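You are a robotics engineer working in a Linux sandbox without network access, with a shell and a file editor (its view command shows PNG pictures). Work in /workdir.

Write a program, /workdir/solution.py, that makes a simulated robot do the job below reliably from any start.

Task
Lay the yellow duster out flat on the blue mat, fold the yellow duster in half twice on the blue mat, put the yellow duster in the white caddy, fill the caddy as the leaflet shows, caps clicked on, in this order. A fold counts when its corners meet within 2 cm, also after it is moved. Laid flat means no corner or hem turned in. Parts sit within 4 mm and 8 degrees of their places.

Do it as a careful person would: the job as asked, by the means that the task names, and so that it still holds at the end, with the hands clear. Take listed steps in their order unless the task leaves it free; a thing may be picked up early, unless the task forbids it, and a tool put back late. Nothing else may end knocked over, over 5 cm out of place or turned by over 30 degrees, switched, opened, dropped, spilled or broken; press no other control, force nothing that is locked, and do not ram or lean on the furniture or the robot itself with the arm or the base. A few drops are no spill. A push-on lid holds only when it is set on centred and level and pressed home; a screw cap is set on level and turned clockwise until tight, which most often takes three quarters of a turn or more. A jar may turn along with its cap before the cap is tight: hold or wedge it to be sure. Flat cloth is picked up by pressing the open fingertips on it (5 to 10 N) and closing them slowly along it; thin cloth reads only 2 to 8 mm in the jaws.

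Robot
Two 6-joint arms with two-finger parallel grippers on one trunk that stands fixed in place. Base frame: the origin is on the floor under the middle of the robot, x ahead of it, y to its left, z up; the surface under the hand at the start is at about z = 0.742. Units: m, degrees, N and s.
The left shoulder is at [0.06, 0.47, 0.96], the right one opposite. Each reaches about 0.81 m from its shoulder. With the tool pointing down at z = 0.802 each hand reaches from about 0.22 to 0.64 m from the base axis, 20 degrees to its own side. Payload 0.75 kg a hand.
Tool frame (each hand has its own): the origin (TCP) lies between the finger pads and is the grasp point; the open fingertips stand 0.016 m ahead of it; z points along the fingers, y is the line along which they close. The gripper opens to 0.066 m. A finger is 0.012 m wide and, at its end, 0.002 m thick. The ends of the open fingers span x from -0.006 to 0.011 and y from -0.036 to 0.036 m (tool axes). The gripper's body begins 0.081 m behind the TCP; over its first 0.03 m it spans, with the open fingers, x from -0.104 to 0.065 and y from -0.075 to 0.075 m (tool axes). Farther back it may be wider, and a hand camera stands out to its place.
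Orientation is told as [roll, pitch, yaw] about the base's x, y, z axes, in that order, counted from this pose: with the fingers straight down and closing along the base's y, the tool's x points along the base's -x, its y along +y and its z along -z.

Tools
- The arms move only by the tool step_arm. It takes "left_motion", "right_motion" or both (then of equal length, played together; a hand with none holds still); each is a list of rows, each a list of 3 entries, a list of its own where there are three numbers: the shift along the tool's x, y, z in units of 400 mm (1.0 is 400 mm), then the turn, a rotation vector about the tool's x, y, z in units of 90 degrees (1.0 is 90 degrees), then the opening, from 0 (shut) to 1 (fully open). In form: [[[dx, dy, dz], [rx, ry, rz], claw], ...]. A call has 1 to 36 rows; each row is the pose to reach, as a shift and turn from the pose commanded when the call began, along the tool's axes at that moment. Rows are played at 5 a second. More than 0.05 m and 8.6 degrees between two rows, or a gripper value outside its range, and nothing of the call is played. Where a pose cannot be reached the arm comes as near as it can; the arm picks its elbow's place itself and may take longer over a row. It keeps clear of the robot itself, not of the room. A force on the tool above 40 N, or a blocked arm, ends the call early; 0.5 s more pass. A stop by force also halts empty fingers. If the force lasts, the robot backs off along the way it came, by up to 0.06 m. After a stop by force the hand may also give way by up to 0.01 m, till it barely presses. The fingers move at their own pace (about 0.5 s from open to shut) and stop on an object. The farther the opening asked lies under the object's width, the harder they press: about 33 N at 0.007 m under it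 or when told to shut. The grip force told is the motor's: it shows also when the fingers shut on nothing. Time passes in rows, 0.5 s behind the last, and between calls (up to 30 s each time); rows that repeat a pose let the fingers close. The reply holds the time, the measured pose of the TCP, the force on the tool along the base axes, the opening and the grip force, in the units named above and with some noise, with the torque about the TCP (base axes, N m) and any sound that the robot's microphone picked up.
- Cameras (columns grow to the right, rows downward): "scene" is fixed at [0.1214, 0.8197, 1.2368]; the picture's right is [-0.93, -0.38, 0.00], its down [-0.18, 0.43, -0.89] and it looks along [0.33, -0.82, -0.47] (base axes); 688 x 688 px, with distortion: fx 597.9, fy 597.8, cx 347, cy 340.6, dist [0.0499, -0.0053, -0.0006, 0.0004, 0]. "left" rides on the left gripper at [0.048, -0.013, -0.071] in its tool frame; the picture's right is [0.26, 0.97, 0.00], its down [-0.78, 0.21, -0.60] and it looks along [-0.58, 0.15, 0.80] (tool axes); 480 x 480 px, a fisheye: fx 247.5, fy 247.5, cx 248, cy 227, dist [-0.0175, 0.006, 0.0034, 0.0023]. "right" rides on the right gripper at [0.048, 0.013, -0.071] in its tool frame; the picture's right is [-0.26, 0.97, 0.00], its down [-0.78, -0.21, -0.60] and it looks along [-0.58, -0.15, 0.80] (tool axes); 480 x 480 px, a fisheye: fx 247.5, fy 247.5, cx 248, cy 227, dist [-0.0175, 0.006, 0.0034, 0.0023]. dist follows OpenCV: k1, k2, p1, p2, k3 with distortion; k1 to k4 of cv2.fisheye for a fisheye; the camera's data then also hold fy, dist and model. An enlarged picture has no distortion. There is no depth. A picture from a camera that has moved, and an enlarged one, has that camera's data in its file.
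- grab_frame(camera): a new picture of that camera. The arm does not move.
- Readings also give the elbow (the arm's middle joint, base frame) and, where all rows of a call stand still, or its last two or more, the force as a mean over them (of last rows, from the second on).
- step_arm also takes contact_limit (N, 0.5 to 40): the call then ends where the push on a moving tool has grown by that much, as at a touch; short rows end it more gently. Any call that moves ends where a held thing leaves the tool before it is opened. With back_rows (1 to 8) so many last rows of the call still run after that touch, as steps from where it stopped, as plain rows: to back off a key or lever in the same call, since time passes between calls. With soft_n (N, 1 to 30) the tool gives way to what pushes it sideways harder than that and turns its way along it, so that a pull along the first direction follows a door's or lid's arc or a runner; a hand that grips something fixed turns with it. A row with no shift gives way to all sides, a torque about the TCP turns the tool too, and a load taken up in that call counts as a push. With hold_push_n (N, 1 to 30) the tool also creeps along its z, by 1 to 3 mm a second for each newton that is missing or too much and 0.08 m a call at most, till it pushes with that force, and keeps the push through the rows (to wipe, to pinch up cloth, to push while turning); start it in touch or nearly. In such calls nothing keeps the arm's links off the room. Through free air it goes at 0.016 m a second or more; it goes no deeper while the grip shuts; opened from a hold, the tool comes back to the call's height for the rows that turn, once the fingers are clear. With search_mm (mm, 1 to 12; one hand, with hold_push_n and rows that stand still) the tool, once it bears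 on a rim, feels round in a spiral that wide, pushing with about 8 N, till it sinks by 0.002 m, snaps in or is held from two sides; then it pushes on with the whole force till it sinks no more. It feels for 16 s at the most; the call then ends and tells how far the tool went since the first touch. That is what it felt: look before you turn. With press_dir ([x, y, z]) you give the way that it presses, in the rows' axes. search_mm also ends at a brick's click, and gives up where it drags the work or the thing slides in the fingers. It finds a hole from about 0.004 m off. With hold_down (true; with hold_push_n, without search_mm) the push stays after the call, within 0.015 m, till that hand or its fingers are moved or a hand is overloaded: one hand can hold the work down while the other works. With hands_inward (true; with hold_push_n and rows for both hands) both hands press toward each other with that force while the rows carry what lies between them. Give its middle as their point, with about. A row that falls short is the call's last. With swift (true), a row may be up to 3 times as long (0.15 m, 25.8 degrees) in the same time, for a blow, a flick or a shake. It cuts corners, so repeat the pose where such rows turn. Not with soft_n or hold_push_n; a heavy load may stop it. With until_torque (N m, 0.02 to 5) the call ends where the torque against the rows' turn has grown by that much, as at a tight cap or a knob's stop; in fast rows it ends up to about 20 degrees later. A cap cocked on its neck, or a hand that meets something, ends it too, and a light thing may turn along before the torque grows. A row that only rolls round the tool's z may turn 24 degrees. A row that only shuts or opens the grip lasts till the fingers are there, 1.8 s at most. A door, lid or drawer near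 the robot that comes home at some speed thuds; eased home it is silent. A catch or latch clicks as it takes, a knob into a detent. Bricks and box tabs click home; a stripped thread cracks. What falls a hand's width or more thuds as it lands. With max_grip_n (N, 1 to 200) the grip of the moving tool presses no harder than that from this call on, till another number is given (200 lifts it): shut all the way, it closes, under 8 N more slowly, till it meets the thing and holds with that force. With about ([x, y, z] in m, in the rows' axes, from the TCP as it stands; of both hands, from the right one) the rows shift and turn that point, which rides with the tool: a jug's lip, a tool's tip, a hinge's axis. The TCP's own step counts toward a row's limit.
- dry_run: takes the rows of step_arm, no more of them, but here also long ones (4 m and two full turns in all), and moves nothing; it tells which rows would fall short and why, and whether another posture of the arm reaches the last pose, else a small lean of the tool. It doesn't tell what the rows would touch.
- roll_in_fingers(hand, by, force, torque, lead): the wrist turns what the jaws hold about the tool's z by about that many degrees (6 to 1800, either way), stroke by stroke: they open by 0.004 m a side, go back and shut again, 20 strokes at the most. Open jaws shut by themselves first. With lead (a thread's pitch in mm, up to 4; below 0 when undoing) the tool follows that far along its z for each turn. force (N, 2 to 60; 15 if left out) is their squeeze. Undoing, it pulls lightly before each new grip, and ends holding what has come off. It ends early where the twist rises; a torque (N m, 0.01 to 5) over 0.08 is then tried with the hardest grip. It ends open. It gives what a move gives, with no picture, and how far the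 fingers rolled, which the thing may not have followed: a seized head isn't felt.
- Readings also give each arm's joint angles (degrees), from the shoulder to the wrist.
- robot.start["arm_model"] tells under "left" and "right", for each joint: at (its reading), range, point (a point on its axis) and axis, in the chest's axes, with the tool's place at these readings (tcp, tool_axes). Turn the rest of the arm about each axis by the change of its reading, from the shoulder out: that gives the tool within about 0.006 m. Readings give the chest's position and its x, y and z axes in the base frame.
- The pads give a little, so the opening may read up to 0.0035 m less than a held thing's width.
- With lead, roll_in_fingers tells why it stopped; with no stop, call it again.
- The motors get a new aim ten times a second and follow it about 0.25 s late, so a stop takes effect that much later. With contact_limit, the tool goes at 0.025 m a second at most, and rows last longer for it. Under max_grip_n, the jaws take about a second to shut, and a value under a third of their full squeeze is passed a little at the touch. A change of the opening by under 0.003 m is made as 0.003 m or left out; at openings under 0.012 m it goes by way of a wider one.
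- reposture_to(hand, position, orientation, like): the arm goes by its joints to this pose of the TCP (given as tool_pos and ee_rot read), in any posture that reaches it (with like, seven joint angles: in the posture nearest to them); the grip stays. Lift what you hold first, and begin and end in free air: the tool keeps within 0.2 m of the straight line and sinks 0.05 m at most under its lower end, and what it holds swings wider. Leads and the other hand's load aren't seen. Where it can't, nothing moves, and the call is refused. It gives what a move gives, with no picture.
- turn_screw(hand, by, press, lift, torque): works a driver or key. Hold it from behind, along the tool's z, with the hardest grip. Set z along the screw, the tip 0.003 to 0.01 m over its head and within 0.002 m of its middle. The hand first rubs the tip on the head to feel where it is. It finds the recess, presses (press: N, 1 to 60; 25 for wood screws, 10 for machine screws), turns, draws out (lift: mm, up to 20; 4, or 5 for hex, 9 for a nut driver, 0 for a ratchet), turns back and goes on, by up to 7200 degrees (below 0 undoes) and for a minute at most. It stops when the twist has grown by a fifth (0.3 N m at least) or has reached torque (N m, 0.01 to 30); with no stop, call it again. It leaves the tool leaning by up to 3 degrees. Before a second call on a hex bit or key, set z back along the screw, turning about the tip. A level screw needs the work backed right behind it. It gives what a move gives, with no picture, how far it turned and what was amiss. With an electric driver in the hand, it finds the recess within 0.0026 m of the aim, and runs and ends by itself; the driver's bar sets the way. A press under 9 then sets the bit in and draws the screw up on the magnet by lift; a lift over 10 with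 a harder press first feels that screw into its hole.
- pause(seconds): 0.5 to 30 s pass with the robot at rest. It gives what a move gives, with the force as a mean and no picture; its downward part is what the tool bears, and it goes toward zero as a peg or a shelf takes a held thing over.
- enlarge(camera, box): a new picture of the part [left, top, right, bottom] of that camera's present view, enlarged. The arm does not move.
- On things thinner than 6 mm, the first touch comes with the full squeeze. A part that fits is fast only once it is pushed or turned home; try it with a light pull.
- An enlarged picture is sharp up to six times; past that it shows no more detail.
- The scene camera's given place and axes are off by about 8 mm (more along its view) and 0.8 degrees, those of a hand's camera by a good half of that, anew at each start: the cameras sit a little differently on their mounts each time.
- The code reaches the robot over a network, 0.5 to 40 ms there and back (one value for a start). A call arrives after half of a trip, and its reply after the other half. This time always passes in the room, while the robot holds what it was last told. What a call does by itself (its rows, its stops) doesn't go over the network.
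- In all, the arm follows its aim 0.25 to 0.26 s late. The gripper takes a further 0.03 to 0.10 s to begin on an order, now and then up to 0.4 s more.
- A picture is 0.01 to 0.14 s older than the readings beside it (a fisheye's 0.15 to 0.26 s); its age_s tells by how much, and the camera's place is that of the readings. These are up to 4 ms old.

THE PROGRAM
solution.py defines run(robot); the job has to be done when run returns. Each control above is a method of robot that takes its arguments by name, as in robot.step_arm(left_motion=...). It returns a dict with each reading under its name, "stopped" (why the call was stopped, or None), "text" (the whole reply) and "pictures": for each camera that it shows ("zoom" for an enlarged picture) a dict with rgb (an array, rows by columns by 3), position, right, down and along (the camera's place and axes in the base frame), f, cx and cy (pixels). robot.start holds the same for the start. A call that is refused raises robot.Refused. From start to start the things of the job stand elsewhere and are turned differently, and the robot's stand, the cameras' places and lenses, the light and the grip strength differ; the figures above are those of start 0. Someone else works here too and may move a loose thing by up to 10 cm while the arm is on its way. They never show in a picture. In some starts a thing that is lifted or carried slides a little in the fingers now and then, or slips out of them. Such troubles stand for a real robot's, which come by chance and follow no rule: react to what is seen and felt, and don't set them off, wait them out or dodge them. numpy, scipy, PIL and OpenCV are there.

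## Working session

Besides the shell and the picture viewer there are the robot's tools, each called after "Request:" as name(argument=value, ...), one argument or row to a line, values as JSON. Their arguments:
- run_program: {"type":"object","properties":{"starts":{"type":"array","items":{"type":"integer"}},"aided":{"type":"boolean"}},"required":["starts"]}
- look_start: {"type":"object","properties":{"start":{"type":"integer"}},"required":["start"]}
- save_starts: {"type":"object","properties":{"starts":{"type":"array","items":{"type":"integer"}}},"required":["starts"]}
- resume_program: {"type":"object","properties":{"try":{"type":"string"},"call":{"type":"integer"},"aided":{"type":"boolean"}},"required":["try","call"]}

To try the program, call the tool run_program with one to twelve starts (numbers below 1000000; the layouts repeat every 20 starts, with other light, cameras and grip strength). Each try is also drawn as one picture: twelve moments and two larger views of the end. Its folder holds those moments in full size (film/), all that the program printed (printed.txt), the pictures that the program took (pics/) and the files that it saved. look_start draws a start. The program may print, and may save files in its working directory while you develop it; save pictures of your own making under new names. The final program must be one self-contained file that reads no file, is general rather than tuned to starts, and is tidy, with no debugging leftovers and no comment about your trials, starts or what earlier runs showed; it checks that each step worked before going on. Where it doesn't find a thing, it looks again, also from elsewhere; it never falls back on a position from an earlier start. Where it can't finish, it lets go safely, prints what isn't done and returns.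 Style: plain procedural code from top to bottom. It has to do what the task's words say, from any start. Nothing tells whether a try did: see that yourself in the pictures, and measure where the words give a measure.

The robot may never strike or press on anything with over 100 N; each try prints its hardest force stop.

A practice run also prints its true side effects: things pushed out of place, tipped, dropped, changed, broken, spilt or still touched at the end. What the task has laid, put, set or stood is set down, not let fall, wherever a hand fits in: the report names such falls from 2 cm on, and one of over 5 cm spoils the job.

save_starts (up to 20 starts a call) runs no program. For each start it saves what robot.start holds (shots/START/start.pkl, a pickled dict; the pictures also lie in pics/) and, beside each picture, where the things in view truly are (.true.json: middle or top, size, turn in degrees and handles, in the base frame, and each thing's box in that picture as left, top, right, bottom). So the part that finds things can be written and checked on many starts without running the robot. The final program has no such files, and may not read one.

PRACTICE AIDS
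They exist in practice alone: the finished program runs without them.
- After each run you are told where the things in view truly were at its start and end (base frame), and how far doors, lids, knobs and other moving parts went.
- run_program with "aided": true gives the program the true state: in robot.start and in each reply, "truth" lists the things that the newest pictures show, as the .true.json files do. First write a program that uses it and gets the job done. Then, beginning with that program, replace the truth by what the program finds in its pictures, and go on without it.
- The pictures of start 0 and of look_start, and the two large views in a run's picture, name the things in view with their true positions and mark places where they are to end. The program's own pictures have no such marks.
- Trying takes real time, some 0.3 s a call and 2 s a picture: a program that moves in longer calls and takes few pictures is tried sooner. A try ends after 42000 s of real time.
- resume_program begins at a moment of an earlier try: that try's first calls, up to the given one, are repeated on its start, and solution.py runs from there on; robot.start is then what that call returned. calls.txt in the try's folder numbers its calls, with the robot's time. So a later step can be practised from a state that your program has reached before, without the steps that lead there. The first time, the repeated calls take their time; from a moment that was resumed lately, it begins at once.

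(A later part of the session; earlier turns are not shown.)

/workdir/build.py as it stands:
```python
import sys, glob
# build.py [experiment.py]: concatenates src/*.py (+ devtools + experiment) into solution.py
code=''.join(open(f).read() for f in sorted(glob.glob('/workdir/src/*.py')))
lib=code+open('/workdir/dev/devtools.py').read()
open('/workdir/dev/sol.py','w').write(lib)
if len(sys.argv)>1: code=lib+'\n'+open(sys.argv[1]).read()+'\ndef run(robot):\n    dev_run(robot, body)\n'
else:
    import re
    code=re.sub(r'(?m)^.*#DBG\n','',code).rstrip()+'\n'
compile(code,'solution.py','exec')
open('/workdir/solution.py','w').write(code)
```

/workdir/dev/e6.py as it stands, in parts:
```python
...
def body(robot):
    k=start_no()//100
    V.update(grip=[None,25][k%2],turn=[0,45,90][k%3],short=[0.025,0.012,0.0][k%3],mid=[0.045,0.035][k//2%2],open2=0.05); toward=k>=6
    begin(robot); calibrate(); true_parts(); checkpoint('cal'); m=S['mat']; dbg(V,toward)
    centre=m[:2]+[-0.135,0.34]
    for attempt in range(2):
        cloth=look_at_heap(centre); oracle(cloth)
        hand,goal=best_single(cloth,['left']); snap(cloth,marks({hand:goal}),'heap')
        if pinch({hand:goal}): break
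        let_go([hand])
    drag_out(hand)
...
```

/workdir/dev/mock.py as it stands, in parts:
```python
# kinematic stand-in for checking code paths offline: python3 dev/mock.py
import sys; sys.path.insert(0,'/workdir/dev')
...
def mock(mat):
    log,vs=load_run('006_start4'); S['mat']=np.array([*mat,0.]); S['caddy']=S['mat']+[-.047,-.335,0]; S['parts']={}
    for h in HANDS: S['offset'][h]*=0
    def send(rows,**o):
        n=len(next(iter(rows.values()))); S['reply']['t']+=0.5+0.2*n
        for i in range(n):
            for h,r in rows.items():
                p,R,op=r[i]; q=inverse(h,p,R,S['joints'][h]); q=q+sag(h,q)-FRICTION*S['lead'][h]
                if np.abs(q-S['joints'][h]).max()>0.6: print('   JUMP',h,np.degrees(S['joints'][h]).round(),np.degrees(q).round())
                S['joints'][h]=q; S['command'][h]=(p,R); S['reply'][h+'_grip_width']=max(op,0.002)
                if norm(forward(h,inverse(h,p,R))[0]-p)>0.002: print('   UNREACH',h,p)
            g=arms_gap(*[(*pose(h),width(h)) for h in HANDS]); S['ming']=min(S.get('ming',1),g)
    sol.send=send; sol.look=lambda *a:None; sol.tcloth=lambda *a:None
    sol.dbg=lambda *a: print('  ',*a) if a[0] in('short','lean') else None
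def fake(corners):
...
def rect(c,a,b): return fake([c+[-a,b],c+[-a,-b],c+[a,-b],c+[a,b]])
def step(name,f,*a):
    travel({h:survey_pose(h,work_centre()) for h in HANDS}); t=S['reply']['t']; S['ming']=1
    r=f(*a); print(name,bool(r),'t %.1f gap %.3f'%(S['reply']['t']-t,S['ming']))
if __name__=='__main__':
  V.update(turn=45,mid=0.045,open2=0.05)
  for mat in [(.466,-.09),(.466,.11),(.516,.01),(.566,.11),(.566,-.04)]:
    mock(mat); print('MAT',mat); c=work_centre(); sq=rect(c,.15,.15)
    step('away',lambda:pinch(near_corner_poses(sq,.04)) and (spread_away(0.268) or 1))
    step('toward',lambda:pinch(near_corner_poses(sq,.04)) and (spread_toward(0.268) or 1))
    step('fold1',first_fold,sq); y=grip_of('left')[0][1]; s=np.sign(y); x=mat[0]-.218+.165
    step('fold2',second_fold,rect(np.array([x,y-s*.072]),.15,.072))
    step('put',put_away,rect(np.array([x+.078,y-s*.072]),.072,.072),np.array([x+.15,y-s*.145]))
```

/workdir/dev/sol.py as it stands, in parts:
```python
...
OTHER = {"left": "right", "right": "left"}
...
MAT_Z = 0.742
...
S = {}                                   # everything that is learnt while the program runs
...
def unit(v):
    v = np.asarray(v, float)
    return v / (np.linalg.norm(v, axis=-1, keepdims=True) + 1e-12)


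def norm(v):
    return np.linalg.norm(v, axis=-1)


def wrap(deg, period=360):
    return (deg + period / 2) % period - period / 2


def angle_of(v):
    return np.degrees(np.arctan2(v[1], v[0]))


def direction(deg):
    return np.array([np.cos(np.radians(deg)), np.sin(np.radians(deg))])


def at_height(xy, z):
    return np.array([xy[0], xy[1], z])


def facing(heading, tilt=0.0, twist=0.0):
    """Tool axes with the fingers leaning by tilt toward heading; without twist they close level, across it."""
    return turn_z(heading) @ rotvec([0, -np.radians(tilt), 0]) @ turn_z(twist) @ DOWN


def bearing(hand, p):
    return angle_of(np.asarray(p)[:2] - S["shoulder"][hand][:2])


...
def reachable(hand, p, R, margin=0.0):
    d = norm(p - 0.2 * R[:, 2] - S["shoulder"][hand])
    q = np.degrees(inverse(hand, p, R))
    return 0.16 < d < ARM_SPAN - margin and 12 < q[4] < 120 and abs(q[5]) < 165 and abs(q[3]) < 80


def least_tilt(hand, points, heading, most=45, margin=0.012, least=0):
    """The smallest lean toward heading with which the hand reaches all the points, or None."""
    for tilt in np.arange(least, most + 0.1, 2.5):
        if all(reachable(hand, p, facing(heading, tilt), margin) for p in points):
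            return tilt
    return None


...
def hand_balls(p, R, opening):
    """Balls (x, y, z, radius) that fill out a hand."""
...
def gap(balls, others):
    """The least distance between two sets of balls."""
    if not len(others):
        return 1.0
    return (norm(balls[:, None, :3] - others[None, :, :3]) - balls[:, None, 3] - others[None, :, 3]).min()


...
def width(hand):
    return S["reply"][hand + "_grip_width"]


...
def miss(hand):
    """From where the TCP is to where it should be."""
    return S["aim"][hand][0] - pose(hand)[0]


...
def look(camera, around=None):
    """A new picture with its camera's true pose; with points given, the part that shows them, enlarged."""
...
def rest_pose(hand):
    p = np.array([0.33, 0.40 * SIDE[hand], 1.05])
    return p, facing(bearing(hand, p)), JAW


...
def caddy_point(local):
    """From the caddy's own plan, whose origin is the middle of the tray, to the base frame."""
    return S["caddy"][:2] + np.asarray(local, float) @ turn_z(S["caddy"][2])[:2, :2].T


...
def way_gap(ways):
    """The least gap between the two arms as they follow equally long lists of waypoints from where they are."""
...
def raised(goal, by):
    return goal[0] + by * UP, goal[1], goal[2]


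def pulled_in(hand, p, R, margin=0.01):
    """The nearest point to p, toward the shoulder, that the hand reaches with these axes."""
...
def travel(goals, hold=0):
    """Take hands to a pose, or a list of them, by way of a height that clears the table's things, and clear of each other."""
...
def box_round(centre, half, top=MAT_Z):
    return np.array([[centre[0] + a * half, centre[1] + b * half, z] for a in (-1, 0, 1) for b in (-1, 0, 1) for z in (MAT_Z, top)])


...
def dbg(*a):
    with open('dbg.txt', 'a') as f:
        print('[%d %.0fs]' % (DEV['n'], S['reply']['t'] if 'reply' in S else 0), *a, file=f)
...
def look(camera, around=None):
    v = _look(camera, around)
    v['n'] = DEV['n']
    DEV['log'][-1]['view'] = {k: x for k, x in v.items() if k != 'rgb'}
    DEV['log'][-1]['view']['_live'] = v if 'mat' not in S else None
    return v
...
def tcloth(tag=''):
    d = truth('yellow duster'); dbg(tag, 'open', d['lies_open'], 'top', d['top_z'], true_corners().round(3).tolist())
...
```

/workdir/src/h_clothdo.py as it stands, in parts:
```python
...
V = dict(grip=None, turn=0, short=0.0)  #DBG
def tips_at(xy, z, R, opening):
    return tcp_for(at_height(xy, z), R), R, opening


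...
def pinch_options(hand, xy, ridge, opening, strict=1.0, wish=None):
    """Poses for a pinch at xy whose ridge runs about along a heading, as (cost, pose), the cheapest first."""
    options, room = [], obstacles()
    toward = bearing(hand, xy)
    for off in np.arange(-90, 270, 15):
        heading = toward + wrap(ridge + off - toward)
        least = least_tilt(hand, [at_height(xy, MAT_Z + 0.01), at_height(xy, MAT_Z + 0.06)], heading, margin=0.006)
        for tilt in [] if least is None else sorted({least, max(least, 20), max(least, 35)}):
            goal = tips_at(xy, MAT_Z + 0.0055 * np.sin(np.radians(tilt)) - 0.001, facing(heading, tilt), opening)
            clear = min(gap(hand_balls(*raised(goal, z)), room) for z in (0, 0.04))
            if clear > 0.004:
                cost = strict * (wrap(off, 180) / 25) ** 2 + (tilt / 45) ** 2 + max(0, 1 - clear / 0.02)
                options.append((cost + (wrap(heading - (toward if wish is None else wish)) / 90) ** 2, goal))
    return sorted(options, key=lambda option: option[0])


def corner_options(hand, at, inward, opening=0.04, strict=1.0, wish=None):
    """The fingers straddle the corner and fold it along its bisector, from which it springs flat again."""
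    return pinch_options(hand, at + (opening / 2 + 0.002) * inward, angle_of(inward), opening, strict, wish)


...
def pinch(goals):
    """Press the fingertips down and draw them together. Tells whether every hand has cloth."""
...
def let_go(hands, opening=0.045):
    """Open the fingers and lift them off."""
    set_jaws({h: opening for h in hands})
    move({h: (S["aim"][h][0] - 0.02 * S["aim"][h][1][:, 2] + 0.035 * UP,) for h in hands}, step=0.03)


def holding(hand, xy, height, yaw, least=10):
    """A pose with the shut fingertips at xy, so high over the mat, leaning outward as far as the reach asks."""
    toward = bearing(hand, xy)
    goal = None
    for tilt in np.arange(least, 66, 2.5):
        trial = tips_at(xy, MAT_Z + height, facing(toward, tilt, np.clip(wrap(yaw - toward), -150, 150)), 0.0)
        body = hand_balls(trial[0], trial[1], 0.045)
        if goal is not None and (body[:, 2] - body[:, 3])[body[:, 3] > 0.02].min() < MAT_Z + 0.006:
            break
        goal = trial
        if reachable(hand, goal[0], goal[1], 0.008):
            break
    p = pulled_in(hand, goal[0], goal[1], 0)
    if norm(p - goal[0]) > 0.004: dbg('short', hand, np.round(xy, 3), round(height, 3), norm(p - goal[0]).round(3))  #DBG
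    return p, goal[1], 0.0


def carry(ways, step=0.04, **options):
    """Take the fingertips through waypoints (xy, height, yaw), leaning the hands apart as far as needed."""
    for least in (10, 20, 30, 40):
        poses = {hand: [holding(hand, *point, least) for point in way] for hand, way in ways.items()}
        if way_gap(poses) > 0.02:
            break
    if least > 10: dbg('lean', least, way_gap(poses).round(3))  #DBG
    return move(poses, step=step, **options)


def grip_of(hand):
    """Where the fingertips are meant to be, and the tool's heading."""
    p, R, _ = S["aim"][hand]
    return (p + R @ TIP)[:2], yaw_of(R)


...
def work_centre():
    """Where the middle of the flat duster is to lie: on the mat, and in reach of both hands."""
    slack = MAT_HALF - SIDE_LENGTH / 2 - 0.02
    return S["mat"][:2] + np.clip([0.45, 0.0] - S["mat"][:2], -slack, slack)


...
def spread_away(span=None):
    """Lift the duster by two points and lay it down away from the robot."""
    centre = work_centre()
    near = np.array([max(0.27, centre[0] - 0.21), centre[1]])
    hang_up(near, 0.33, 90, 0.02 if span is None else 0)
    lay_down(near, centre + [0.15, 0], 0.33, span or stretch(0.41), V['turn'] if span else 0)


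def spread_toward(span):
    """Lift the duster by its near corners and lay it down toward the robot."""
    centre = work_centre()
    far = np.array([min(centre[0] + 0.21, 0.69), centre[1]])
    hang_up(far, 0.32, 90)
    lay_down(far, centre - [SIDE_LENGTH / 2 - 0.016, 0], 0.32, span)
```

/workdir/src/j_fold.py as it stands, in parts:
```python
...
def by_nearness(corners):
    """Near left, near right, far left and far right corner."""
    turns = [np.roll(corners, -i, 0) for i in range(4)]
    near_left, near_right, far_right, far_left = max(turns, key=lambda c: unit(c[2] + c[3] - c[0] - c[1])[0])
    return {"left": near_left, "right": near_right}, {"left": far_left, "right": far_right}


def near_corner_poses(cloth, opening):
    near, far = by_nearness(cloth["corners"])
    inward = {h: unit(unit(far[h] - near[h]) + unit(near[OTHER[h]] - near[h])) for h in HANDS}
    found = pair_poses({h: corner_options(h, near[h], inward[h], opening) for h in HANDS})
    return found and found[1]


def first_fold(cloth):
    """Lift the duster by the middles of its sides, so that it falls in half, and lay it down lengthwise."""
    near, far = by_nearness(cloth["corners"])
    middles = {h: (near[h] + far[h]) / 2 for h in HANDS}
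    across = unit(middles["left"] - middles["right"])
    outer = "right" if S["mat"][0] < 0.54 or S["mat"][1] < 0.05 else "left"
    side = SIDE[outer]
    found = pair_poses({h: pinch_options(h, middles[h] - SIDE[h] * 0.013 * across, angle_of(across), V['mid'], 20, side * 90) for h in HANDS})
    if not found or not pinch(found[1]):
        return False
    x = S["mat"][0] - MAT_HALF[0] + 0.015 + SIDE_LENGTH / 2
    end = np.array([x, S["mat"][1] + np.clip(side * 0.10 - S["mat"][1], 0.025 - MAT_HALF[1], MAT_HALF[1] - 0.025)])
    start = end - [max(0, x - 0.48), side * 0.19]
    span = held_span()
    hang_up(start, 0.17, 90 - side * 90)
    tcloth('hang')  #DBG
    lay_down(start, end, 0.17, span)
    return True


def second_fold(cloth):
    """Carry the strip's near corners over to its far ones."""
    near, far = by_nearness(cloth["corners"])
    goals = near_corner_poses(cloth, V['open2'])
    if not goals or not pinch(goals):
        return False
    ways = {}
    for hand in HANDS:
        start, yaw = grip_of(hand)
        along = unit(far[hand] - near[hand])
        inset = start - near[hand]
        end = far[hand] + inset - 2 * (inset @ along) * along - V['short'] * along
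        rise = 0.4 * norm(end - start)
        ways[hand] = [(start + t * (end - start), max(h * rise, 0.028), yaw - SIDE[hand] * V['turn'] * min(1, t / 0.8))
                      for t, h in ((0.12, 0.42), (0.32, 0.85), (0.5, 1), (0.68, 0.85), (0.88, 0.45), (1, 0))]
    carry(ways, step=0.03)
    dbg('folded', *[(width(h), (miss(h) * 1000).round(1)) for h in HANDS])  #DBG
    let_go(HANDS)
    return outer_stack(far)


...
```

```bash
cd /workdir; python3 - <<'EOF'
import re
p='src/h_clothdo.py'; s=open(p).read()
old=s[s.index('        least = least_tilt(hand, [at_height(xy, MAT_Z + 0.01)'):s.index('                cost = strict *')]
new='''        least = least_tilt(hand, [at_height(xy, MAT_Z + 0.01), at_height(xy, MAT_Z + 0.06)], heading, margin=0.006)
        for tilt in [] if least is None else sorted({least, max(least, 15), max(least, 30), max(least, 42)}):
            goal = tips_at(xy, MAT_Z + 0.0055 * np.sin(np.radians(tilt)) - 0.001, facing(heading, tilt), opening)
            clear = min(gap(hand_balls(*raised(goal, z)), room) for z in (0, 0.04))
            if clear > 0.004 and reachable(hand, *goal[:2]):
'''
s=s.replace(old,new)
old=s[s.index('def holding('):s.index('def carry(')]
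new='''def holding(hand, xy, height, yaw, lean=10):
    """A pose with the shut fingertips at xy, so high over the mat, leaning outward as nearly so far as the reach allows."""
    toward = bearing(hand, xy)
    steepest = None
    for tilt in sorted(np.arange(0, 66, 2.5), key=lambda tilt: abs(tilt - lean)):
        goal = tips_at(xy, MAT_Z + height, facing(toward, tilt, np.clip(wrap(yaw - toward), -150, 150)), 0.0)
        body = hand_balls(goal[0], goal[1], 0.045)
        if steepest is None or (body[:, 2] - body[:, 3])[body[:, 3] > 0.02].min() > MAT_Z + 0.006:
            if reachable(hand, goal[0], goal[1], 0.008):
                return goal
            steepest = goal if steepest is None or goal[1][2, 2] > steepest[1][2, 2] else steepest
    if norm(xy - S["shoulder"][hand][:2]) < 0.5:
        steepest = tips_at(xy, MAT_Z + height, facing(toward, 0, np.clip(wrap(yaw - toward), -150, 150)), 0.0)
    p = pulled_in(hand, steepest[0], steepest[1], 0)
    if norm(p - steepest[0]) > 0.004: dbg('short', hand, np.round(xy, 3), round(height, 3), norm(p - steepest[0]).round(3))  #DBG
    return p, steepest[1], 0.0


'''
s=s.replace(old,new)
s=s.replace('''    for least in (10, 20, 30, 40):
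        poses = {hand: [holding(hand, *point, least) for point in way] for hand, way in ways.items()}
        if way_gap(poses) > 0.02:
            break
    if least > 10: dbg('lean', least, way_gap(poses).round(3))  #DBG''','''    for lean in (10, 20, 30, 40, 50):
        poses = {hand: [holding(hand, *point, lean) for point in way] for hand, way in ways.items()}
        if way_gap(poses) > 0.015:
            break
    if lean > 10: dbg('lean', lean, way_gap(poses).round(3))  #DBG''')
open(p,'w').write(s)

p='src/j_fold.py'; s=open(p).read()
s=s.replace("np.clip(side * 0.10 - S[\"mat\"][1]","np.clip(side * V['aside'] - S[\"mat\"][1]")
s=s[:s.index('def second_fold(')]+'''def fold_over(ends):
    """Carry each hand's hold in an arc to its end."""
    ways = {}
    for hand, end in ends.items():
        start, yaw = grip_of(hand)
        rise = 0.42 * norm(end - start)
        ways[hand] = [(start + t * (end - start), max(h * rise, V['drop']), yaw)
                      for t, h in ((0.12, 0.42), (0.32, 0.85), (0.5, 1), (0.68, 0.85), (0.88, 0.5), (1, 0))]
    carry(ways, step=0.03)
    dbg('folded', *[(width(h), (miss(h) * 1000).round(1)) for h in ends])  #DBG
    look('scene', box_round(end, 0.15, 0.85)); tcloth('held')  #DBG
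    let_go(list(ends))


def second_fold(cloth):
    """Carry the strip's near end over to its far one."""
    near, far = by_nearness(cloth["corners"])
    if V['second'] == 'two':
        goals = near_corner_poses(cloth, 0.05)
    else:
        start, end = sum(near.values()) / 2, sum(far.values()) / 2
        hand = "left" if start[1] > 0.06 else "right"
        near, far, along = {hand: start}, {hand: end}, unit(end - start)
        inset, opening, turn = {'scoop': (0.014, 0.045, 90), 'hairpin': (0.027, 0.04, 90), 'along': (0.014, 0.045, 0)}[V['second']]
        travel({OTHER[hand]: rest_pose(OTHER[hand])})
        goals = {hand: goal for _, goal in pinch_options(hand, start + inset * along, angle_of(along) + turn, opening, 20)[:1]}
    if not goals or not pinch(goals):
        return False
    ends = {}
    for hand in goals:
        along, inset = unit(far[hand] - near[hand]), grip_of(hand)[0] - near[hand]
        ends[hand] = far[hand] + inset - (2 * (inset @ along) + V['short']) * along
    fold_over(ends)
    return True


def put_away(cloth, stack):
    """Take the folded duster up and lay it in the tray."""
    corners = cloth["corners"]
    travel({"left": rest_pose("left")})
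    for how in (V['put'], 'closed', 'middle'):
        i = norm(corners - stack).argmin()
        at = corners[i if how == 'stack' else (i + 2) % 4]
        if how == 'middle':
            options = pinch_options("right", cloth["centre"], angle_of(stack - cloth["centre"]), 0.06, 2)
        else:
            options = corner_options("right", at, unit(cloth["centre"] - at), 0.056)
        if options:
            break
    dbg('put', how, len(options))  #DBG
    if not options or not pinch({"right": options[0][1]}):
        return False
    here, yaw = grip_of("right")
    if how == 'middle':
        tray = caddy_point([0, 0])
        carry({"right": [(here, 0.16, yaw), (tray, 0.16, yaw)]}, hold=2)
        tcloth('over'); look('scene', box_round(tray, 0.15, 1.0))  #DBG
        carry({"right": [(tray, 0.03, yaw)]}, step=0.02)
    else:
        out = S["caddy"][2] + 45 + 90 * np.round(wrap(angle_of(at - cloth["centre"]) - S["caddy"][2] - 45) / 90)
        turn = wrap(out - angle_of(at - cloth["centre"]))
        start, end = caddy_point([0, 0]) - 0.10 * direction(out), caddy_point([0, 0]) + 0.074 * direction(out)
        carry({"right": [(here + 0.4 * (cloth["centre"] - here), 0.10, yaw), (cloth["centre"], 0.25, yaw), (start, 0.25, yaw + turn)]}, hold=2)
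        tcloth('over'); look('scene', box_round(start, 0.15, 1.0))  #DBG
        carry({"right": [(start + t * (end - start), h, yaw + turn) for t, h in ((0, 0.20), (0.15, 0.16), (0.6, 0.08), (1, 0.03))]}, step=0.025)
    let_go(["right"])
    return True
'''
open(p,'w').write(s)

p='dev/e6.py'; s=open(p).read()
s=s.replace("V.update(grip=[None,25][k%2],turn=[0,45,90][k%3],short=[0.025,0.012,0.0][k%3],mid=[0.045,0.035][k//2%2],open2=0.05); toward=k>=6",
"second=['scoop','hairpin','along','two'][k%4]\n    V.update(grip=[None,25][k//4%2],turn=[0,45][k//2%2],short=0.0,drop=0.03,mid=[0.05,0.04][k//3%2],second=second,put=['stack','closed','middle'][k%3],aside=0.11 if second=='two' else 0.17); toward=k%2==1")
open(p,'w').write(s)
p='dev/mock.py'; s=open(p).read()
s=s[:s.index("if __name__")]+'''if __name__=='__main__':
  V.update(turn=45,mid=0.045,drop=0.03)
  for mat in [(.466,-.09),(.466,.01),(.466,.11),(.516,.01),(.566,.11),(.566,-.04)]:
    mock(mat); print('MAT',mat); c=work_centre(); sq=rect(c,.15,.15)
    step('away',lambda:pinch(near_corner_poses(sq,.04)) and (spread_away(0.268) or 1))
    step('toward',lambda:pinch(near_corner_poses(sq,.04)) and (spread_toward(0.268) or 1))
    for aside,kinds in ((0.11,['two']),(0.17,['scoop','along'])):
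        V['aside']=aside
        step('fold1',first_fold,sq); y=grip_of('left')[0][1]; s=np.sign(y); x=mat[0]-.218+.165
        for V['second'] in kinds: step('fold2'+V['second'],second_fold,rect(np.array([x,y-s*.072]),.15,.072))
    for V['put'] in ('stack','closed','middle'): step('put'+V['put'],put_away,rect(np.array([x+.078,y-s*.072]),.072,.072),np.array([x+.15,y-s*.145]))
'''
s=s.replace("a[0] in('short','lean')","a[0] in('short','lean','put')")
open(p,'w').write(s)
EOF
python3 build.py dev/e6.py && python3 dev/mock.py 2>&1 | tr '\n' '|' | sed 's/MAT/\nMAT/g'
```

```text
MAT (0.466, -0.09)|away True t 13.6 gap 0.047|toward True t 14.8 gap 0.068|fold1 True t 16.4 gap 0.073|   lean 30 0.028|   JUMP right [ 64.  23. 119. -45.  16.  75.] [ 57.  22. 117.  -6.  15.  33.]|fold2two True t 10.7 gap 0.020|fold1 True t 16.2 gap 0.073|fold2scoop True t 12.8 gap 0.096|fold2along True t 12.8 gap 0.096|   put stack 20|putstack True t 17.9 gap 0.096|   put closed 72|putclosed True t 16.7 gap 0.096|   put middle 57|putmiddle True t 15.7 gap 0.096|
MAT (0.466, 0.01)|away True t 13.6 gap 0.044|toward True t 14.8 gap 0.062|fold1 True t 16.6 gap 0.063|   lean 30 0.028|   JUMP right [ 64.  23. 119. -45.  16.  75.] [ 57.  22. 117.  -6.  15.  33.]|fold2two True t 10.7 gap 0.020|fold1 True t 16.4 gap 0.066|fold2scoop True t 12.8 gap 0.079|fold2along True t 12.8 gap 0.079|   put stack 20|putstack True t 17.5 gap 0.079|   put closed 68|putclosed True t 16.5 gap 0.079|   put middle 57|putmiddle True t 15.3 gap 0.079|
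MAT (0.466, 0.11)|away True t 13.4 gap 0.050|toward True t 14.6 gap 0.069|fold1 True t 16.6 gap 0.073|   lean 40 0.023|fold2two True t 10.7 gap 0.018|fold1 True t 16.6 gap 0.073|fold2scoop True t 12.8 gap 0.110|fold2along True t 13.0 gap 0.110|   put stack 5|putstack True t 17.3 gap 0.110|   put closed 53|putclosed True t 16.1 gap 0.110|   put middle 19|putmiddle True t 15.3 gap 0.110|
MAT (0.516, 0.01)|away True t 13.6 gap 0.044|toward True t 14.6 gap 0.068|fold1 True t 16.8 gap 0.070|   lean 30 0.028|   JUMP right [ 57.  26. 113. -34.  15.  59.] [ 51.  25. 110.   0.  16.  21.]|fold2two True t 10.7 gap 0.021|fold1 True t 16.6 gap 0.070|fold2scoop True t 12.6 gap 0.098|fold2along True t 12.6 gap 0.098|   put stack 9|putstack True t 17.3 gap 0.098|   put closed 61|putclosed True t 16.1 gap 0.098|   put middle 33|putmiddle True t 15.1 gap 0.098|
MAT (0.566, 0.11)|away True t 14.0 gap 0.052|toward True t 14.6 gap 0.069|fold1 True t 16.6 gap 0.063|   lean 30 0.028|fold2two True t 10.7 gap 0.021|fold1 True t 16.4 gap 0.062|fold2scoop True t 12.8 gap 0.151|fold2along True t 12.8 gap 0.151|   put middle 0|putstack False t 2.1 gap 0.146|   put middle 0|putclosed False t 2.1 gap 0.146|   put middle 0|putmiddle False t 2.1 gap 0.146|
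MAT (0.566, -0.04)|away True t 13.6 gap 0.053|toward True t 14.4 gap 0.069|fold1 True t 16.6 gap 0.063|   lean 30 0.028|fold2two True t 10.7 gap 0.021|fold1 True t 16.4 gap 0.062|fold2scoop True t 12.8 gap 0.137|fold2along True t 12.8 gap 0.137|   put closed 55|putstack True t 16.5 gap 0.137|   put closed 55|putclosed True t 16.5 gap 0.137|   put middle 18|putmiddle True t 15.5 gap 0.137|
```

Request:
run_program(
  starts=[0,101,204,309,402,507,606,708,810,911,1013,1103],
  aided=true,
)

```text
start 0: the program ran to its end; ended at 160 s after 111 calls; force stops 0; side effects: none; picture: runs/009_start0/film.png
truly, at the start (base frame, m): yellow duster middle [0.327, 0.369, 0.758], its own corners [[0.385, 0.414, 0.741], [0.435, 0.328, 0.741], [0.224, 0.361, 0.745], [0.305, 0.459, 0.746]], 26% lying open; blue mat top [0.466, 0.01, 0.742], turned -90.0 degrees; white caddy top [0.419, -0.325, 0.745], turned -90.0 degrees; screen mist bottle middle [0.575, 0.375, 0.79], turned 123.0 degrees; swab tube middle [0.727, 0.25, 0.781], turned -96.0 degrees; lens brush middle [0.638, 0.394, 0.783], turned -24.0 degrees; air blower middle [0.509, 0.355, 0.797], turned -179.0 degrees; bottle cap middle [0.666, 0.273, 0.755], turned -170.0 degrees; tube cap middle [0.523, 0.292, 0.747], turned -34.0 degrees; white caddy middle [0.456, -0.325, 0.755], turned -90.0 degrees
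truly, at the end (base frame, m): yellow duster middle [0.467, 0.005, 0.744], its own corners [[0.616, -0.158, 0.746], [0.622, 0.156, 0.743], [0.321, 0.168, 0.751], [0.301, -0.135, 0.744]], 95% lying open; blue mat top [0.466, 0.01, 0.742], turned -90.0 degrees; white caddy top [0.419, -0.325, 0.745], turned -90.0 degrees; screen mist bottle middle [0.575, 0.375, 0.79], turned 123.0 degrees; swab tube middle [0.727, 0.25, 0.781], turned -96.0 degrees; lens brush middle [0.638, 0.394, 0.783], turned -24.0 degrees; air blower middle [0.509, 0.355, 0.797], turned -179.0 degrees; bottle cap middle [0.666, 0.273, 0.755], turned -170.0 degrees; tube cap middle [0.523, 0.292, 0.747], turned -34.0 degrees; white caddy middle [0.456, -0.325, 0.755], turned -90.0 degrees

start 101: the program ran to its end; ended at 162 s after 108 calls; force stops 0; side effects: none; picture: runs/009_start101/film.png
truly, at the start (base frame, m): yellow duster middle [0.426, 0.451, 0.761], its own corners [[0.469, 0.486, 0.741], [0.521, 0.429, 0.743], [0.393, 0.472, 0.794], [0.363, 0.538, 0.742]], 19% lying open; blue mat top [0.566, 0.11, 0.742], turned -90.0 degrees; white caddy top [0.519, -0.225, 0.745], turned -90.0 degrees; screen mist bottle middle [0.572, 0.397, 0.79], turned 58.0 degrees; swab tube middle [0.649, 0.429, 0.781], turned -156.0 degrees; lens brush middle [0.647, 0.492, 0.783], turned -173.0 degrees; air blower middle [0.758, 0.528, 0.797], turned -164.0 degrees; bottle cap middle [0.671, 0.367, 0.755], turned 152.0 degrees; tube cap middle [0.742, 0.429, 0.747], turned -61.0 degrees; white caddy middle [0.556, -0.225, 0.755], turned -90.0 degrees
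truly, at the end (base frame, m): yellow duster middle [0.556, 0.071, 0.745], its own corners [[0.64, -0.078, 0.749], [0.658, 0.204, 0.772], [0.41, 0.229, 0.753], [0.403, -0.082, 0.743]], 85% lying open; blue mat top [0.566, 0.11, 0.742], turned -90.0 degrees; white caddy top [0.519, -0.227, 0.745], turned -90.0 degrees; screen mist bottle middle [0.572, 0.397, 0.79], turned 58.0 degrees; swab tube middle [0.649, 0.429, 0.781], turned -156.0 degrees; lens brush middle [0.647, 0.492, 0.783], turned -173.0 degrees; air blower middle [0.758, 0.528, 0.797], turned -164.0 degrees; bottle cap middle [0.671, 0.367, 0.755], turned 152.0 degrees; tube cap middle [0.742, 0.429, 0.747], turned -61.0 degrees; white caddy middle [0.556, -0.227, 0.755], turned -90.0 degrees

start 204: the program ran to its end; ended at 165 s after 108 calls; force stops 0; side effects: none; picture: runs/009_start204/film.png
truly, at the start (base frame, m): yellow duster middle [0.377, 0.344, 0.763], its own corners [[0.417, 0.397, 0.741], [0.471, 0.322, 0.741], [0.352, 0.367, 0.794], [0.338, 0.429, 0.741]], 18% lying open; blue mat top [0.516, 0.01, 0.742], turned -90.0 degrees; white caddy top [0.469, -0.325, 0.745], turned -90.0 degrees; screen mist bottle middle [0.608, 0.275, 0.79], turned 16.0 degrees; swab tube middle [0.449, 0.261, 0.781], turned 13.0 degrees; lens brush middle [0.52, 0.33, 0.783], turned -29.0 degrees; air blower middle [0.712, 0.345, 0.797], turned 56.0 degrees; bottle cap middle [0.636, 0.366, 0.755], turned 69.0 degrees; tube cap middle [0.582, 0.41, 0.747], turned -145.0 degrees
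truly, at the end (base frame, m): yellow duster middle [0.498, 0.008, 0.746], its own corners [[0.362, 0.174, 0.765], [0.643, 0.163, 0.744], [0.657, -0.149, 0.743], [0.342, -0.126, 0.743]], 89% lying open; blue mat top [0.516, 0.01, 0.742], turned -90.0 degrees; white caddy top [0.469, -0.326, 0.745], turned -90.0 degrees; screen mist bottle middle [0.608, 0.275, 0.79], turned 16.0 degrees; swab tube middle [0.449, 0.261, 0.781], turned 13.0 degrees; lens brush middle [0.52, 0.33, 0.783], turned -29.0 degrees; air blower middle [0.712, 0.345, 0.797], turned 56.0 degrees; bottle cap middle [0.636, 0.366, 0.755], turned 69.0 degrees; tube cap middle [0.582, 0.41, 0.747], turned -145.0 degrees

start 309: the program ran to its end; ended at 189 s after 113 calls; force stops 0; side effects: none; picture: runs/009_start309/film.png
truly, at the start (base frame, m): yellow duster middle [0.384, 0.365, 0.762], its own corners [[0.45, 0.443, 0.742], [0.481, 0.326, 0.741], [0.329, 0.384, 0.778], [0.327, 0.454, 0.741]], 21% lying open; blue mat top [0.516, 0.01, 0.742], turned -90.0 degrees; white caddy top [0.469, -0.325, 0.745], turned -90.0 degrees; screen mist bottle middle [0.621, 0.29, 0.79], turned 157.0 degrees; swab tube middle [0.716, 0.288, 0.781], turned 123.0 degrees; lens brush middle [0.511, 0.352, 0.783], turned 109.0 degrees; air blower middle [0.696, 0.416, 0.797], turned 129.0 degrees; bottle cap middle [0.605, 0.409, 0.755], turned 113.0 degrees; tube cap middle [0.543, 0.305, 0.747], turned -71.0 degrees
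truly, at the end (base frame, m): yellow duster middle [0.461, 0.005, 0.745], its own corners [[0.61, 0.163, 0.743], [0.298, 0.15, 0.754], [0.318, -0.156, 0.745], [0.61, -0.153, 0.743]], 93% lying open; blue mat top [0.516, 0.01, 0.742], turned -90.0 degrees; white caddy top [0.469, -0.325, 0.745], turned -90.0 degrees; screen mist bottle middle [0.621, 0.29, 0.79], turned 157.0 degrees; swab tube middle [0.716, 0.288, 0.781], turned 123.0 degrees; lens brush middle [0.511, 0.352, 0.783], turned 109.0 degrees; air blower middle [0.696, 0.416, 0.797], turned 129.0 degrees; bottle cap middle [0.605, 0.409, 0.755], turned 113.0 degrees; tube cap middle [0.543, 0.305, 0.747], turned -71.0 degrees

start 402: the program ran to its end; ended at 177 s after 111 calls; force stops 0; side effects: none; picture: runs/009_start402/film.png
truly, at the start (base frame, m): yellow duster middle [0.333, 0.437, 0.762], its own corners [[0.374, 0.48, 0.741], [0.429, 0.407, 0.744], [0.313, 0.464, 0.794], [0.295, 0.524, 0.741]], 19% lying open; blue mat top [0.466, 0.11, 0.742], turned -90.0 degrees; white caddy top [0.419, -0.225, 0.745], turned -90.0 degrees; screen mist bottle middle [0.646, 0.475, 0.79], turned 6.0 degrees; swab tube middle [0.575, 0.372, 0.781], turned 16.0 degrees; lens brush middle [0.633, 0.334, 0.783], turned 28.0 degrees; air blower middle [0.488, 0.477, 0.797], turned 88.0 degrees; bottle cap middle [0.544, 0.458, 0.755], turned -107.0 degrees; tube cap middle [0.505, 0.374, 0.747], turned -125.0 degrees; white caddy middle [0.456, -0.225, 0.755], turned -90.0 degrees
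truly, at the end (base frame, m): yellow duster middle [0.495, 0.071, 0.745], its own corners [[0.589, -0.074, 0.775], [0.606, 0.212, 0.773], [0.344, 0.23, 0.746], [0.345, -0.089, 0.743]], 88% lying open; blue mat top [0.466, 0.11, 0.742], turned -90.0 degrees; white caddy top [0.411, -0.23, 0.745], turned -90.0 degrees; screen mist bottle middle [0.646, 0.475, 0.79], turned 6.0 degrees; swab tube middle [0.575, 0.372, 0.781], turned 16.0 degrees; lens brush middle [0.633, 0.334, 0.783], turned 28.0 degrees; air blower middle [0.488, 0.477, 0.797], turned 88.0 degrees; bottle cap middle [0.544, 0.458, 0.755], turned -107.0 degrees; tube cap middle [0.505, 0.374, 0.747], turned -125.0 degrees; white caddy middle [0.448, -0.23, 0.755], turned -90.0 degrees

start 507: the program ran to its end; ended at 155 s after 111 calls; force stops 0; side effects: none; picture: runs/009_start507/film.png
truly, at the start (base frame, m): yellow duster middle [0.335, 0.326, 0.76], its own corners [[0.4, 0.357, 0.741], [0.457, 0.298, 0.75], [0.268, 0.33, 0.741], [0.336, 0.38, 0.754]], 25% lying open; blue mat top [0.466, 0.01, 0.742], turned -90.0 degrees; white caddy top [0.419, -0.325, 0.745], turned -90.0 degrees; screen mist bottle middle [0.484, 0.277, 0.79], turned 171.0 degrees; swab tube middle [0.519, 0.389, 0.781], turned -162.0 degrees; lens brush middle [0.679, 0.234, 0.783], turned -170.0 degrees; air blower middle [0.573, 0.282, 0.797], turned -75.0 degrees; bottle cap middle [0.709, 0.373, 0.755], turned -32.0 degrees; tube cap middle [0.576, 0.376, 0.747], turned -62.0 degrees; white caddy middle [0.456, -0.325, 0.755], turned -90.0 degrees
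truly, at the end (base frame, m): yellow duster middle [0.444, -0.015, 0.745], its own corners [[0.601, 0.139, 0.743], [0.287, 0.142, 0.748], [0.292, -0.167, 0.744], [0.574, -0.173, 0.747]], 89% lying open; blue mat top [0.466, 0.01, 0.742], turned -90.0 degrees; white caddy top [0.419, -0.325, 0.745], turned -90.0 degrees; screen mist bottle middle [0.484, 0.277, 0.79], turned 171.0 degrees; swab tube middle [0.519, 0.389, 0.781], turned -162.0 degrees; lens brush middle [0.679, 0.234, 0.783], turned -170.0 degrees; air blower middle [0.573, 0.282, 0.797], turned -75.0 degrees; bottle cap middle [0.709, 0.373, 0.755], turned -32.0 degrees; tube cap middle [0.576, 0.376, 0.747], turned -62.0 degrees; white caddy middle [0.456, -0.325, 0.755], turned -90.0 degrees

start 606: the program ran to its end; ended at 151 s after 108 calls; force stops 0; side effects: none; picture: runs/009_start606/film.png
truly, at the start (base frame, m): yellow duster middle [0.377, 0.298, 0.763], its own corners [[0.417, 0.361, 0.741], [0.469, 0.269, 0.741], [0.351, 0.322, 0.791], [0.288, 0.343, 0.741]], 20% lying open; blue mat top [0.516, -0.04, 0.742], turned -90.0 degrees; white caddy top [0.469, -0.375, 0.745], turned -90.0 degrees; screen mist bottle middle [0.701, 0.258, 0.79], turned -175.0 degrees; swab tube middle [0.556, 0.229, 0.781], turned -33.0 degrees; lens brush middle [0.522, 0.295, 0.783], turned -158.0 degrees; air blower middle [0.624, 0.235, 0.797], turned -145.0 degrees; bottle cap middle [0.701, 0.357, 0.755], turned 58.0 degrees; tube cap middle [0.592, 0.299, 0.747], turned -160.0 degrees; white caddy middle [0.506, -0.375, 0.755], turned -90.0 degrees
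truly, at the end (base frame, m): yellow duster middle [0.501, -0.012, 0.746], its own corners [[0.342, -0.159, 0.758], [0.386, 0.132, 0.761], [0.596, 0.144, 0.758], [0.602, -0.159, 0.767]], 78% lying open; blue mat top [0.516, -0.04, 0.742], turned -90.0 degrees; white caddy top [0.469, -0.375, 0.745], turned -90.0 degrees; screen mist bottle middle [0.701, 0.258, 0.79], turned -175.0 degrees; swab tube middle [0.556, 0.229, 0.781], turned -33.0 degrees; lens brush middle [0.522, 0.295, 0.783], turned -158.0 degrees; air blower middle [0.622, 0.236, 0.797], turned -153.0 degrees; bottle cap middle [0.701, 0.357, 0.755], turned 58.0 degrees; tube cap middle [0.592, 0.299, 0.747], turned -160.0 degrees

start 708: the program ran to its end; ended at 146 s after 105 calls; force stops 0; side effects: none; picture: runs/009_start708/film.png
truly, at the start (base frame, m): yellow duster middle [0.329, 0.267, 0.76], its own corners [[0.38, 0.299, 0.741], [0.428, 0.242, 0.743], [0.284, 0.29, 0.787], [0.293, 0.365, 0.741]], 20% lying open; blue mat top [0.466, -0.09, 0.742], turned -90.0 degrees; white caddy top [0.419, -0.425, 0.745], turned -90.0 degrees; screen mist bottle middle [0.674, 0.309, 0.79], turned 121.0 degrees; swab tube middle [0.469, 0.2, 0.781], turned 88.0 degrees; lens brush middle [0.621, 0.323, 0.783], turned -102.0 degrees; air blower middle [0.604, 0.249, 0.797], turned 89.0 degrees; bottle cap middle [0.714, 0.254, 0.755], turned -151.0 degrees; tube cap middle [0.583, 0.164, 0.747], turned -101.0 degrees
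truly, at the end (base frame, m): yellow duster middle [0.485, -0.056, 0.746], its own corners [[0.576, 0.101, 0.76], [0.33, 0.076, 0.757], [0.346, -0.219, 0.766], [0.561, -0.176, 0.756]], 82% lying open; blue mat top [0.466, -0.09, 0.742], turned -90.0 degrees; white caddy top [0.419, -0.425, 0.745], turned -90.0 degrees; screen mist bottle middle [0.674, 0.309, 0.79], turned 121.0 degrees; swab tube middle [0.469, 0.2, 0.781], turned 88.0 degrees; lens brush middle [0.621, 0.323, 0.783], turned -102.0 degrees; air blower middle [0.604, 0.249, 0.797], turned 89.0 degrees; bottle cap middle [0.714, 0.254, 0.755], turned -151.0 degrees; tube cap middle [0.583, 0.164, 0.747], turned -101.0 degrees

start 810: the program ran to its end; ended at 165 s after 107 calls; force stops 0; side effects: none; picture: runs/009_start810/film.png
truly, at the start (base frame, m): yellow duster middle [0.339, 0.316, 0.761], its own corners [[0.393, 0.376, 0.741], [0.432, 0.293, 0.742], [0.309, 0.338, 0.79], [0.257, 0.388, 0.741]], 19% lying open; blue mat top [0.466, 0.01, 0.742], turned -90.0 degrees; white caddy top [0.419, -0.325, 0.745], turned -90.0 degrees; screen mist bottle middle [0.544, 0.328, 0.79], turned 39.0 degrees; swab tube middle [0.539, 0.439, 0.781], turned -131.0 degrees; lens brush middle [0.731, 0.357, 0.783], turned 142.0 degrees; air blower middle [0.645, 0.288, 0.797], turned -89.0 degrees; bottle cap middle [0.459, 0.354, 0.755], turned 55.0 degrees; tube cap middle [0.663, 0.444, 0.747], turned -121.0 degrees; white caddy middle [0.456, -0.325, 0.755], turned -90.0 degrees
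truly, at the end (base frame, m): yellow duster middle [0.507, -0.015, 0.747], its own corners [[0.649, 0.147, 0.743], [0.336, 0.103, 0.747], [0.407, -0.194, 0.759], [0.582, -0.127, 0.772]], 78% lying open; blue mat top [0.466, 0.01, 0.742], turned -90.0 degrees; white caddy top [0.419, -0.325, 0.745], turned -90.0 degrees; screen mist bottle middle [0.544, 0.328, 0.79], turned 39.0 degrees; swab tube middle [0.539, 0.439, 0.781], turned -131.0 degrees; lens brush middle [0.731, 0.357, 0.783], turned 142.0 degrees; air blower middle [0.645, 0.288, 0.797], turned -89.0 degrees; bottle cap middle [0.461, 0.355, 0.755], turned 52.0 degrees; tube cap middle [0.663, 0.444, 0.747], turned -121.0 degrees

start 911: the program ran to its end; ended at 219 s after 132 calls; force stops 0; side effects: none; picture: runs/009_start911/film.png
truly, at the start (base frame, m): yellow duster middle [0.325, 0.344, 0.763], its own corners [[0.372, 0.376, 0.741], [0.424, 0.306, 0.741], [0.303, 0.36, 0.794], [0.317, 0.434, 0.741]], 19% lying open; blue mat top [0.466, 0.01, 0.742], turned -90.0 degrees; white caddy top [0.419, -0.325, 0.745], turned -90.0 degrees; screen mist bottle middle [0.463, 0.29, 0.79], turned 123.0 degrees; swab tube middle [0.701, 0.358, 0.781], turned -54.0 degrees; lens brush middle [0.715, 0.269, 0.783], turned -92.0 degrees; air blower middle [0.58, 0.289, 0.797], turned -60.0 degrees; bottle cap middle [0.376, 0.449, 0.755], turned 59.0 degrees; tube cap middle [0.518, 0.386, 0.747], turned 56.0 degrees
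truly, at the end (base frame, m): yellow duster middle [0.403, -0.357, 0.767], its own corners [[0.292, -0.383, 0.764], [0.414, -0.303, 0.769], [0.488, -0.265, 0.746], [0.357, -0.296, 0.755]], 22% lying open; blue mat top [0.466, 0.01, 0.742], turned -90.0 degrees; white caddy top [0.419, -0.325, 0.745], turned -90.0 degrees; screen mist bottle middle [0.463, 0.29, 0.79], turned 123.0 degrees; swab tube middle [0.701, 0.358, 0.781], turned -54.0 degrees; lens brush middle [0.715, 0.269, 0.783], turned -92.0 degrees; air blower middle [0.58, 0.289, 0.797], turned -60.0 degrees; bottle cap middle [0.376, 0.449, 0.755], turned 59.0 degrees; tube cap middle [0.518, 0.386, 0.747], turned 56.0 degrees; green plug middle [0.312, -0.52, 0.745], turned -90.0 degrees; white caddy middle [0.456, -0.325, 0.755], turned -90.0 degrees; orange plug middle [0.315, -0.565, 0.744], turned -90.0 degrees; green lead middle [0.446, -0.52, 0.742]; yellow plug middle [0.314, -0.61, 0.745], turned -90.0 degrees; orange lead middle [0.446, -0.565, 0.742]; yellow lead middle [0.446, -0.61, 0.742]

start 1013: the program ran to its end; ended at 160 s after 107 calls; force stops 0; side effects: none; picture: runs/009_start1013/film.png
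truly, at the start (base frame, m): yellow duster middle [0.328, 0.327, 0.764], its own corners [[0.377, 0.401, 0.741], [0.425, 0.31, 0.744], [0.326, 0.356, 0.798], [0.309, 0.413, 0.741]], 19% lying open; blue mat top [0.466, 0.01, 0.742], turned -90.0 degrees; white caddy top [0.419, -0.325, 0.745], turned -90.0 degrees; screen mist bottle middle [0.534, 0.283, 0.79], turned 88.0 degrees; swab tube middle [0.594, 0.273, 0.781], turned -105.0 degrees; lens brush middle [0.483, 0.314, 0.783], turned -111.0 degrees; air blower middle [0.532, 0.375, 0.797], turned 111.0 degrees; bottle cap middle [0.677, 0.417, 0.755], turned -26.0 degrees; tube cap middle [0.474, 0.258, 0.747], turned -78.0 degrees
truly, at the end (base frame, m): yellow duster middle [0.493, -0.01, 0.745], its own corners [[0.564, 0.132, 0.758], [0.35, 0.15, 0.75], [0.341, -0.16, 0.752], [0.572, -0.157, 0.753]], 81% lying open; blue mat top [0.466, 0.01, 0.742], turned -90.0 degrees; white caddy top [0.416, -0.328, 0.745], turned -90.0 degrees; screen mist bottle middle [0.534, 0.283, 0.79], turned 88.0 degrees; swab tube middle [0.594, 0.273, 0.781], turned -105.0 degrees; lens brush middle [0.483, 0.314, 0.783], turned -111.0 degrees; air blower middle [0.532, 0.375, 0.797], turned 111.0 degrees; bottle cap middle [0.677, 0.417, 0.755], turned -26.0 degrees; tube cap middle [0.474, 0.258, 0.747], turned -78.0 degrees; white caddy middle [0.453, -0.328, 0.755], turned -90.0 degrees

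start 1103: the program ran to its end; ended at 164 s after 107 calls; force stops 0; side effects: none; picture: runs/009_start1103/film.png
truly, at the start (base frame, m): yellow duster middle [0.422, 0.28, 0.762], its own corners [[0.469, 0.311, 0.741], [0.525, 0.252, 0.741], [0.407, 0.3, 0.795], [0.402, 0.372, 0.741]], 20% lying open; blue mat top [0.566, -0.04, 0.742], turned -90.0 degrees; white caddy top [0.519, -0.375, 0.745], turned -90.0 degrees; screen mist bottle middle [0.756, 0.314, 0.79], turned -126.0 degrees; swab tube middle [0.642, 0.286, 0.781], turned -137.0 degrees; lens brush middle [0.555, 0.211, 0.783], turned -132.0 degrees; air blower middle [0.572, 0.415, 0.797], turned -18.0 degrees; bottle cap middle [0.634, 0.339, 0.755], turned -23.0 degrees; tube cap middle [0.559, 0.297, 0.747], turned -67.0 degrees; white caddy middle [0.556, -0.375, 0.755], turned -90.0 degrees
truly, at the end (base frame, m): yellow duster middle [0.538, 0.015, 0.745], its own corners [[0.637, -0.139, 0.754], [0.638, 0.146, 0.76], [0.382, 0.163, 0.768], [0.386, -0.131, 0.743]], 81% lying open; blue mat top [0.566, -0.04, 0.742], turned -90.0 degrees; white caddy top [0.519, -0.375, 0.745], turned -90.0 degrees; screen mist bottle middle [0.756, 0.314, 0.79], turned -126.0 degrees; swab tube middle [0.642, 0.286, 0.781], turned -137.0 degrees; lens brush middle [0.601, 0.209, 0.75], turned -93.0 degrees; air blower middle [0.572, 0.415, 0.797], turned -18.0 degrees; bottle cap middle [0.634, 0.339, 0.755], turned -23.0 degrees; tube cap middle [0.559, 0.297, 0.747], turned -67.0 degrees
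```

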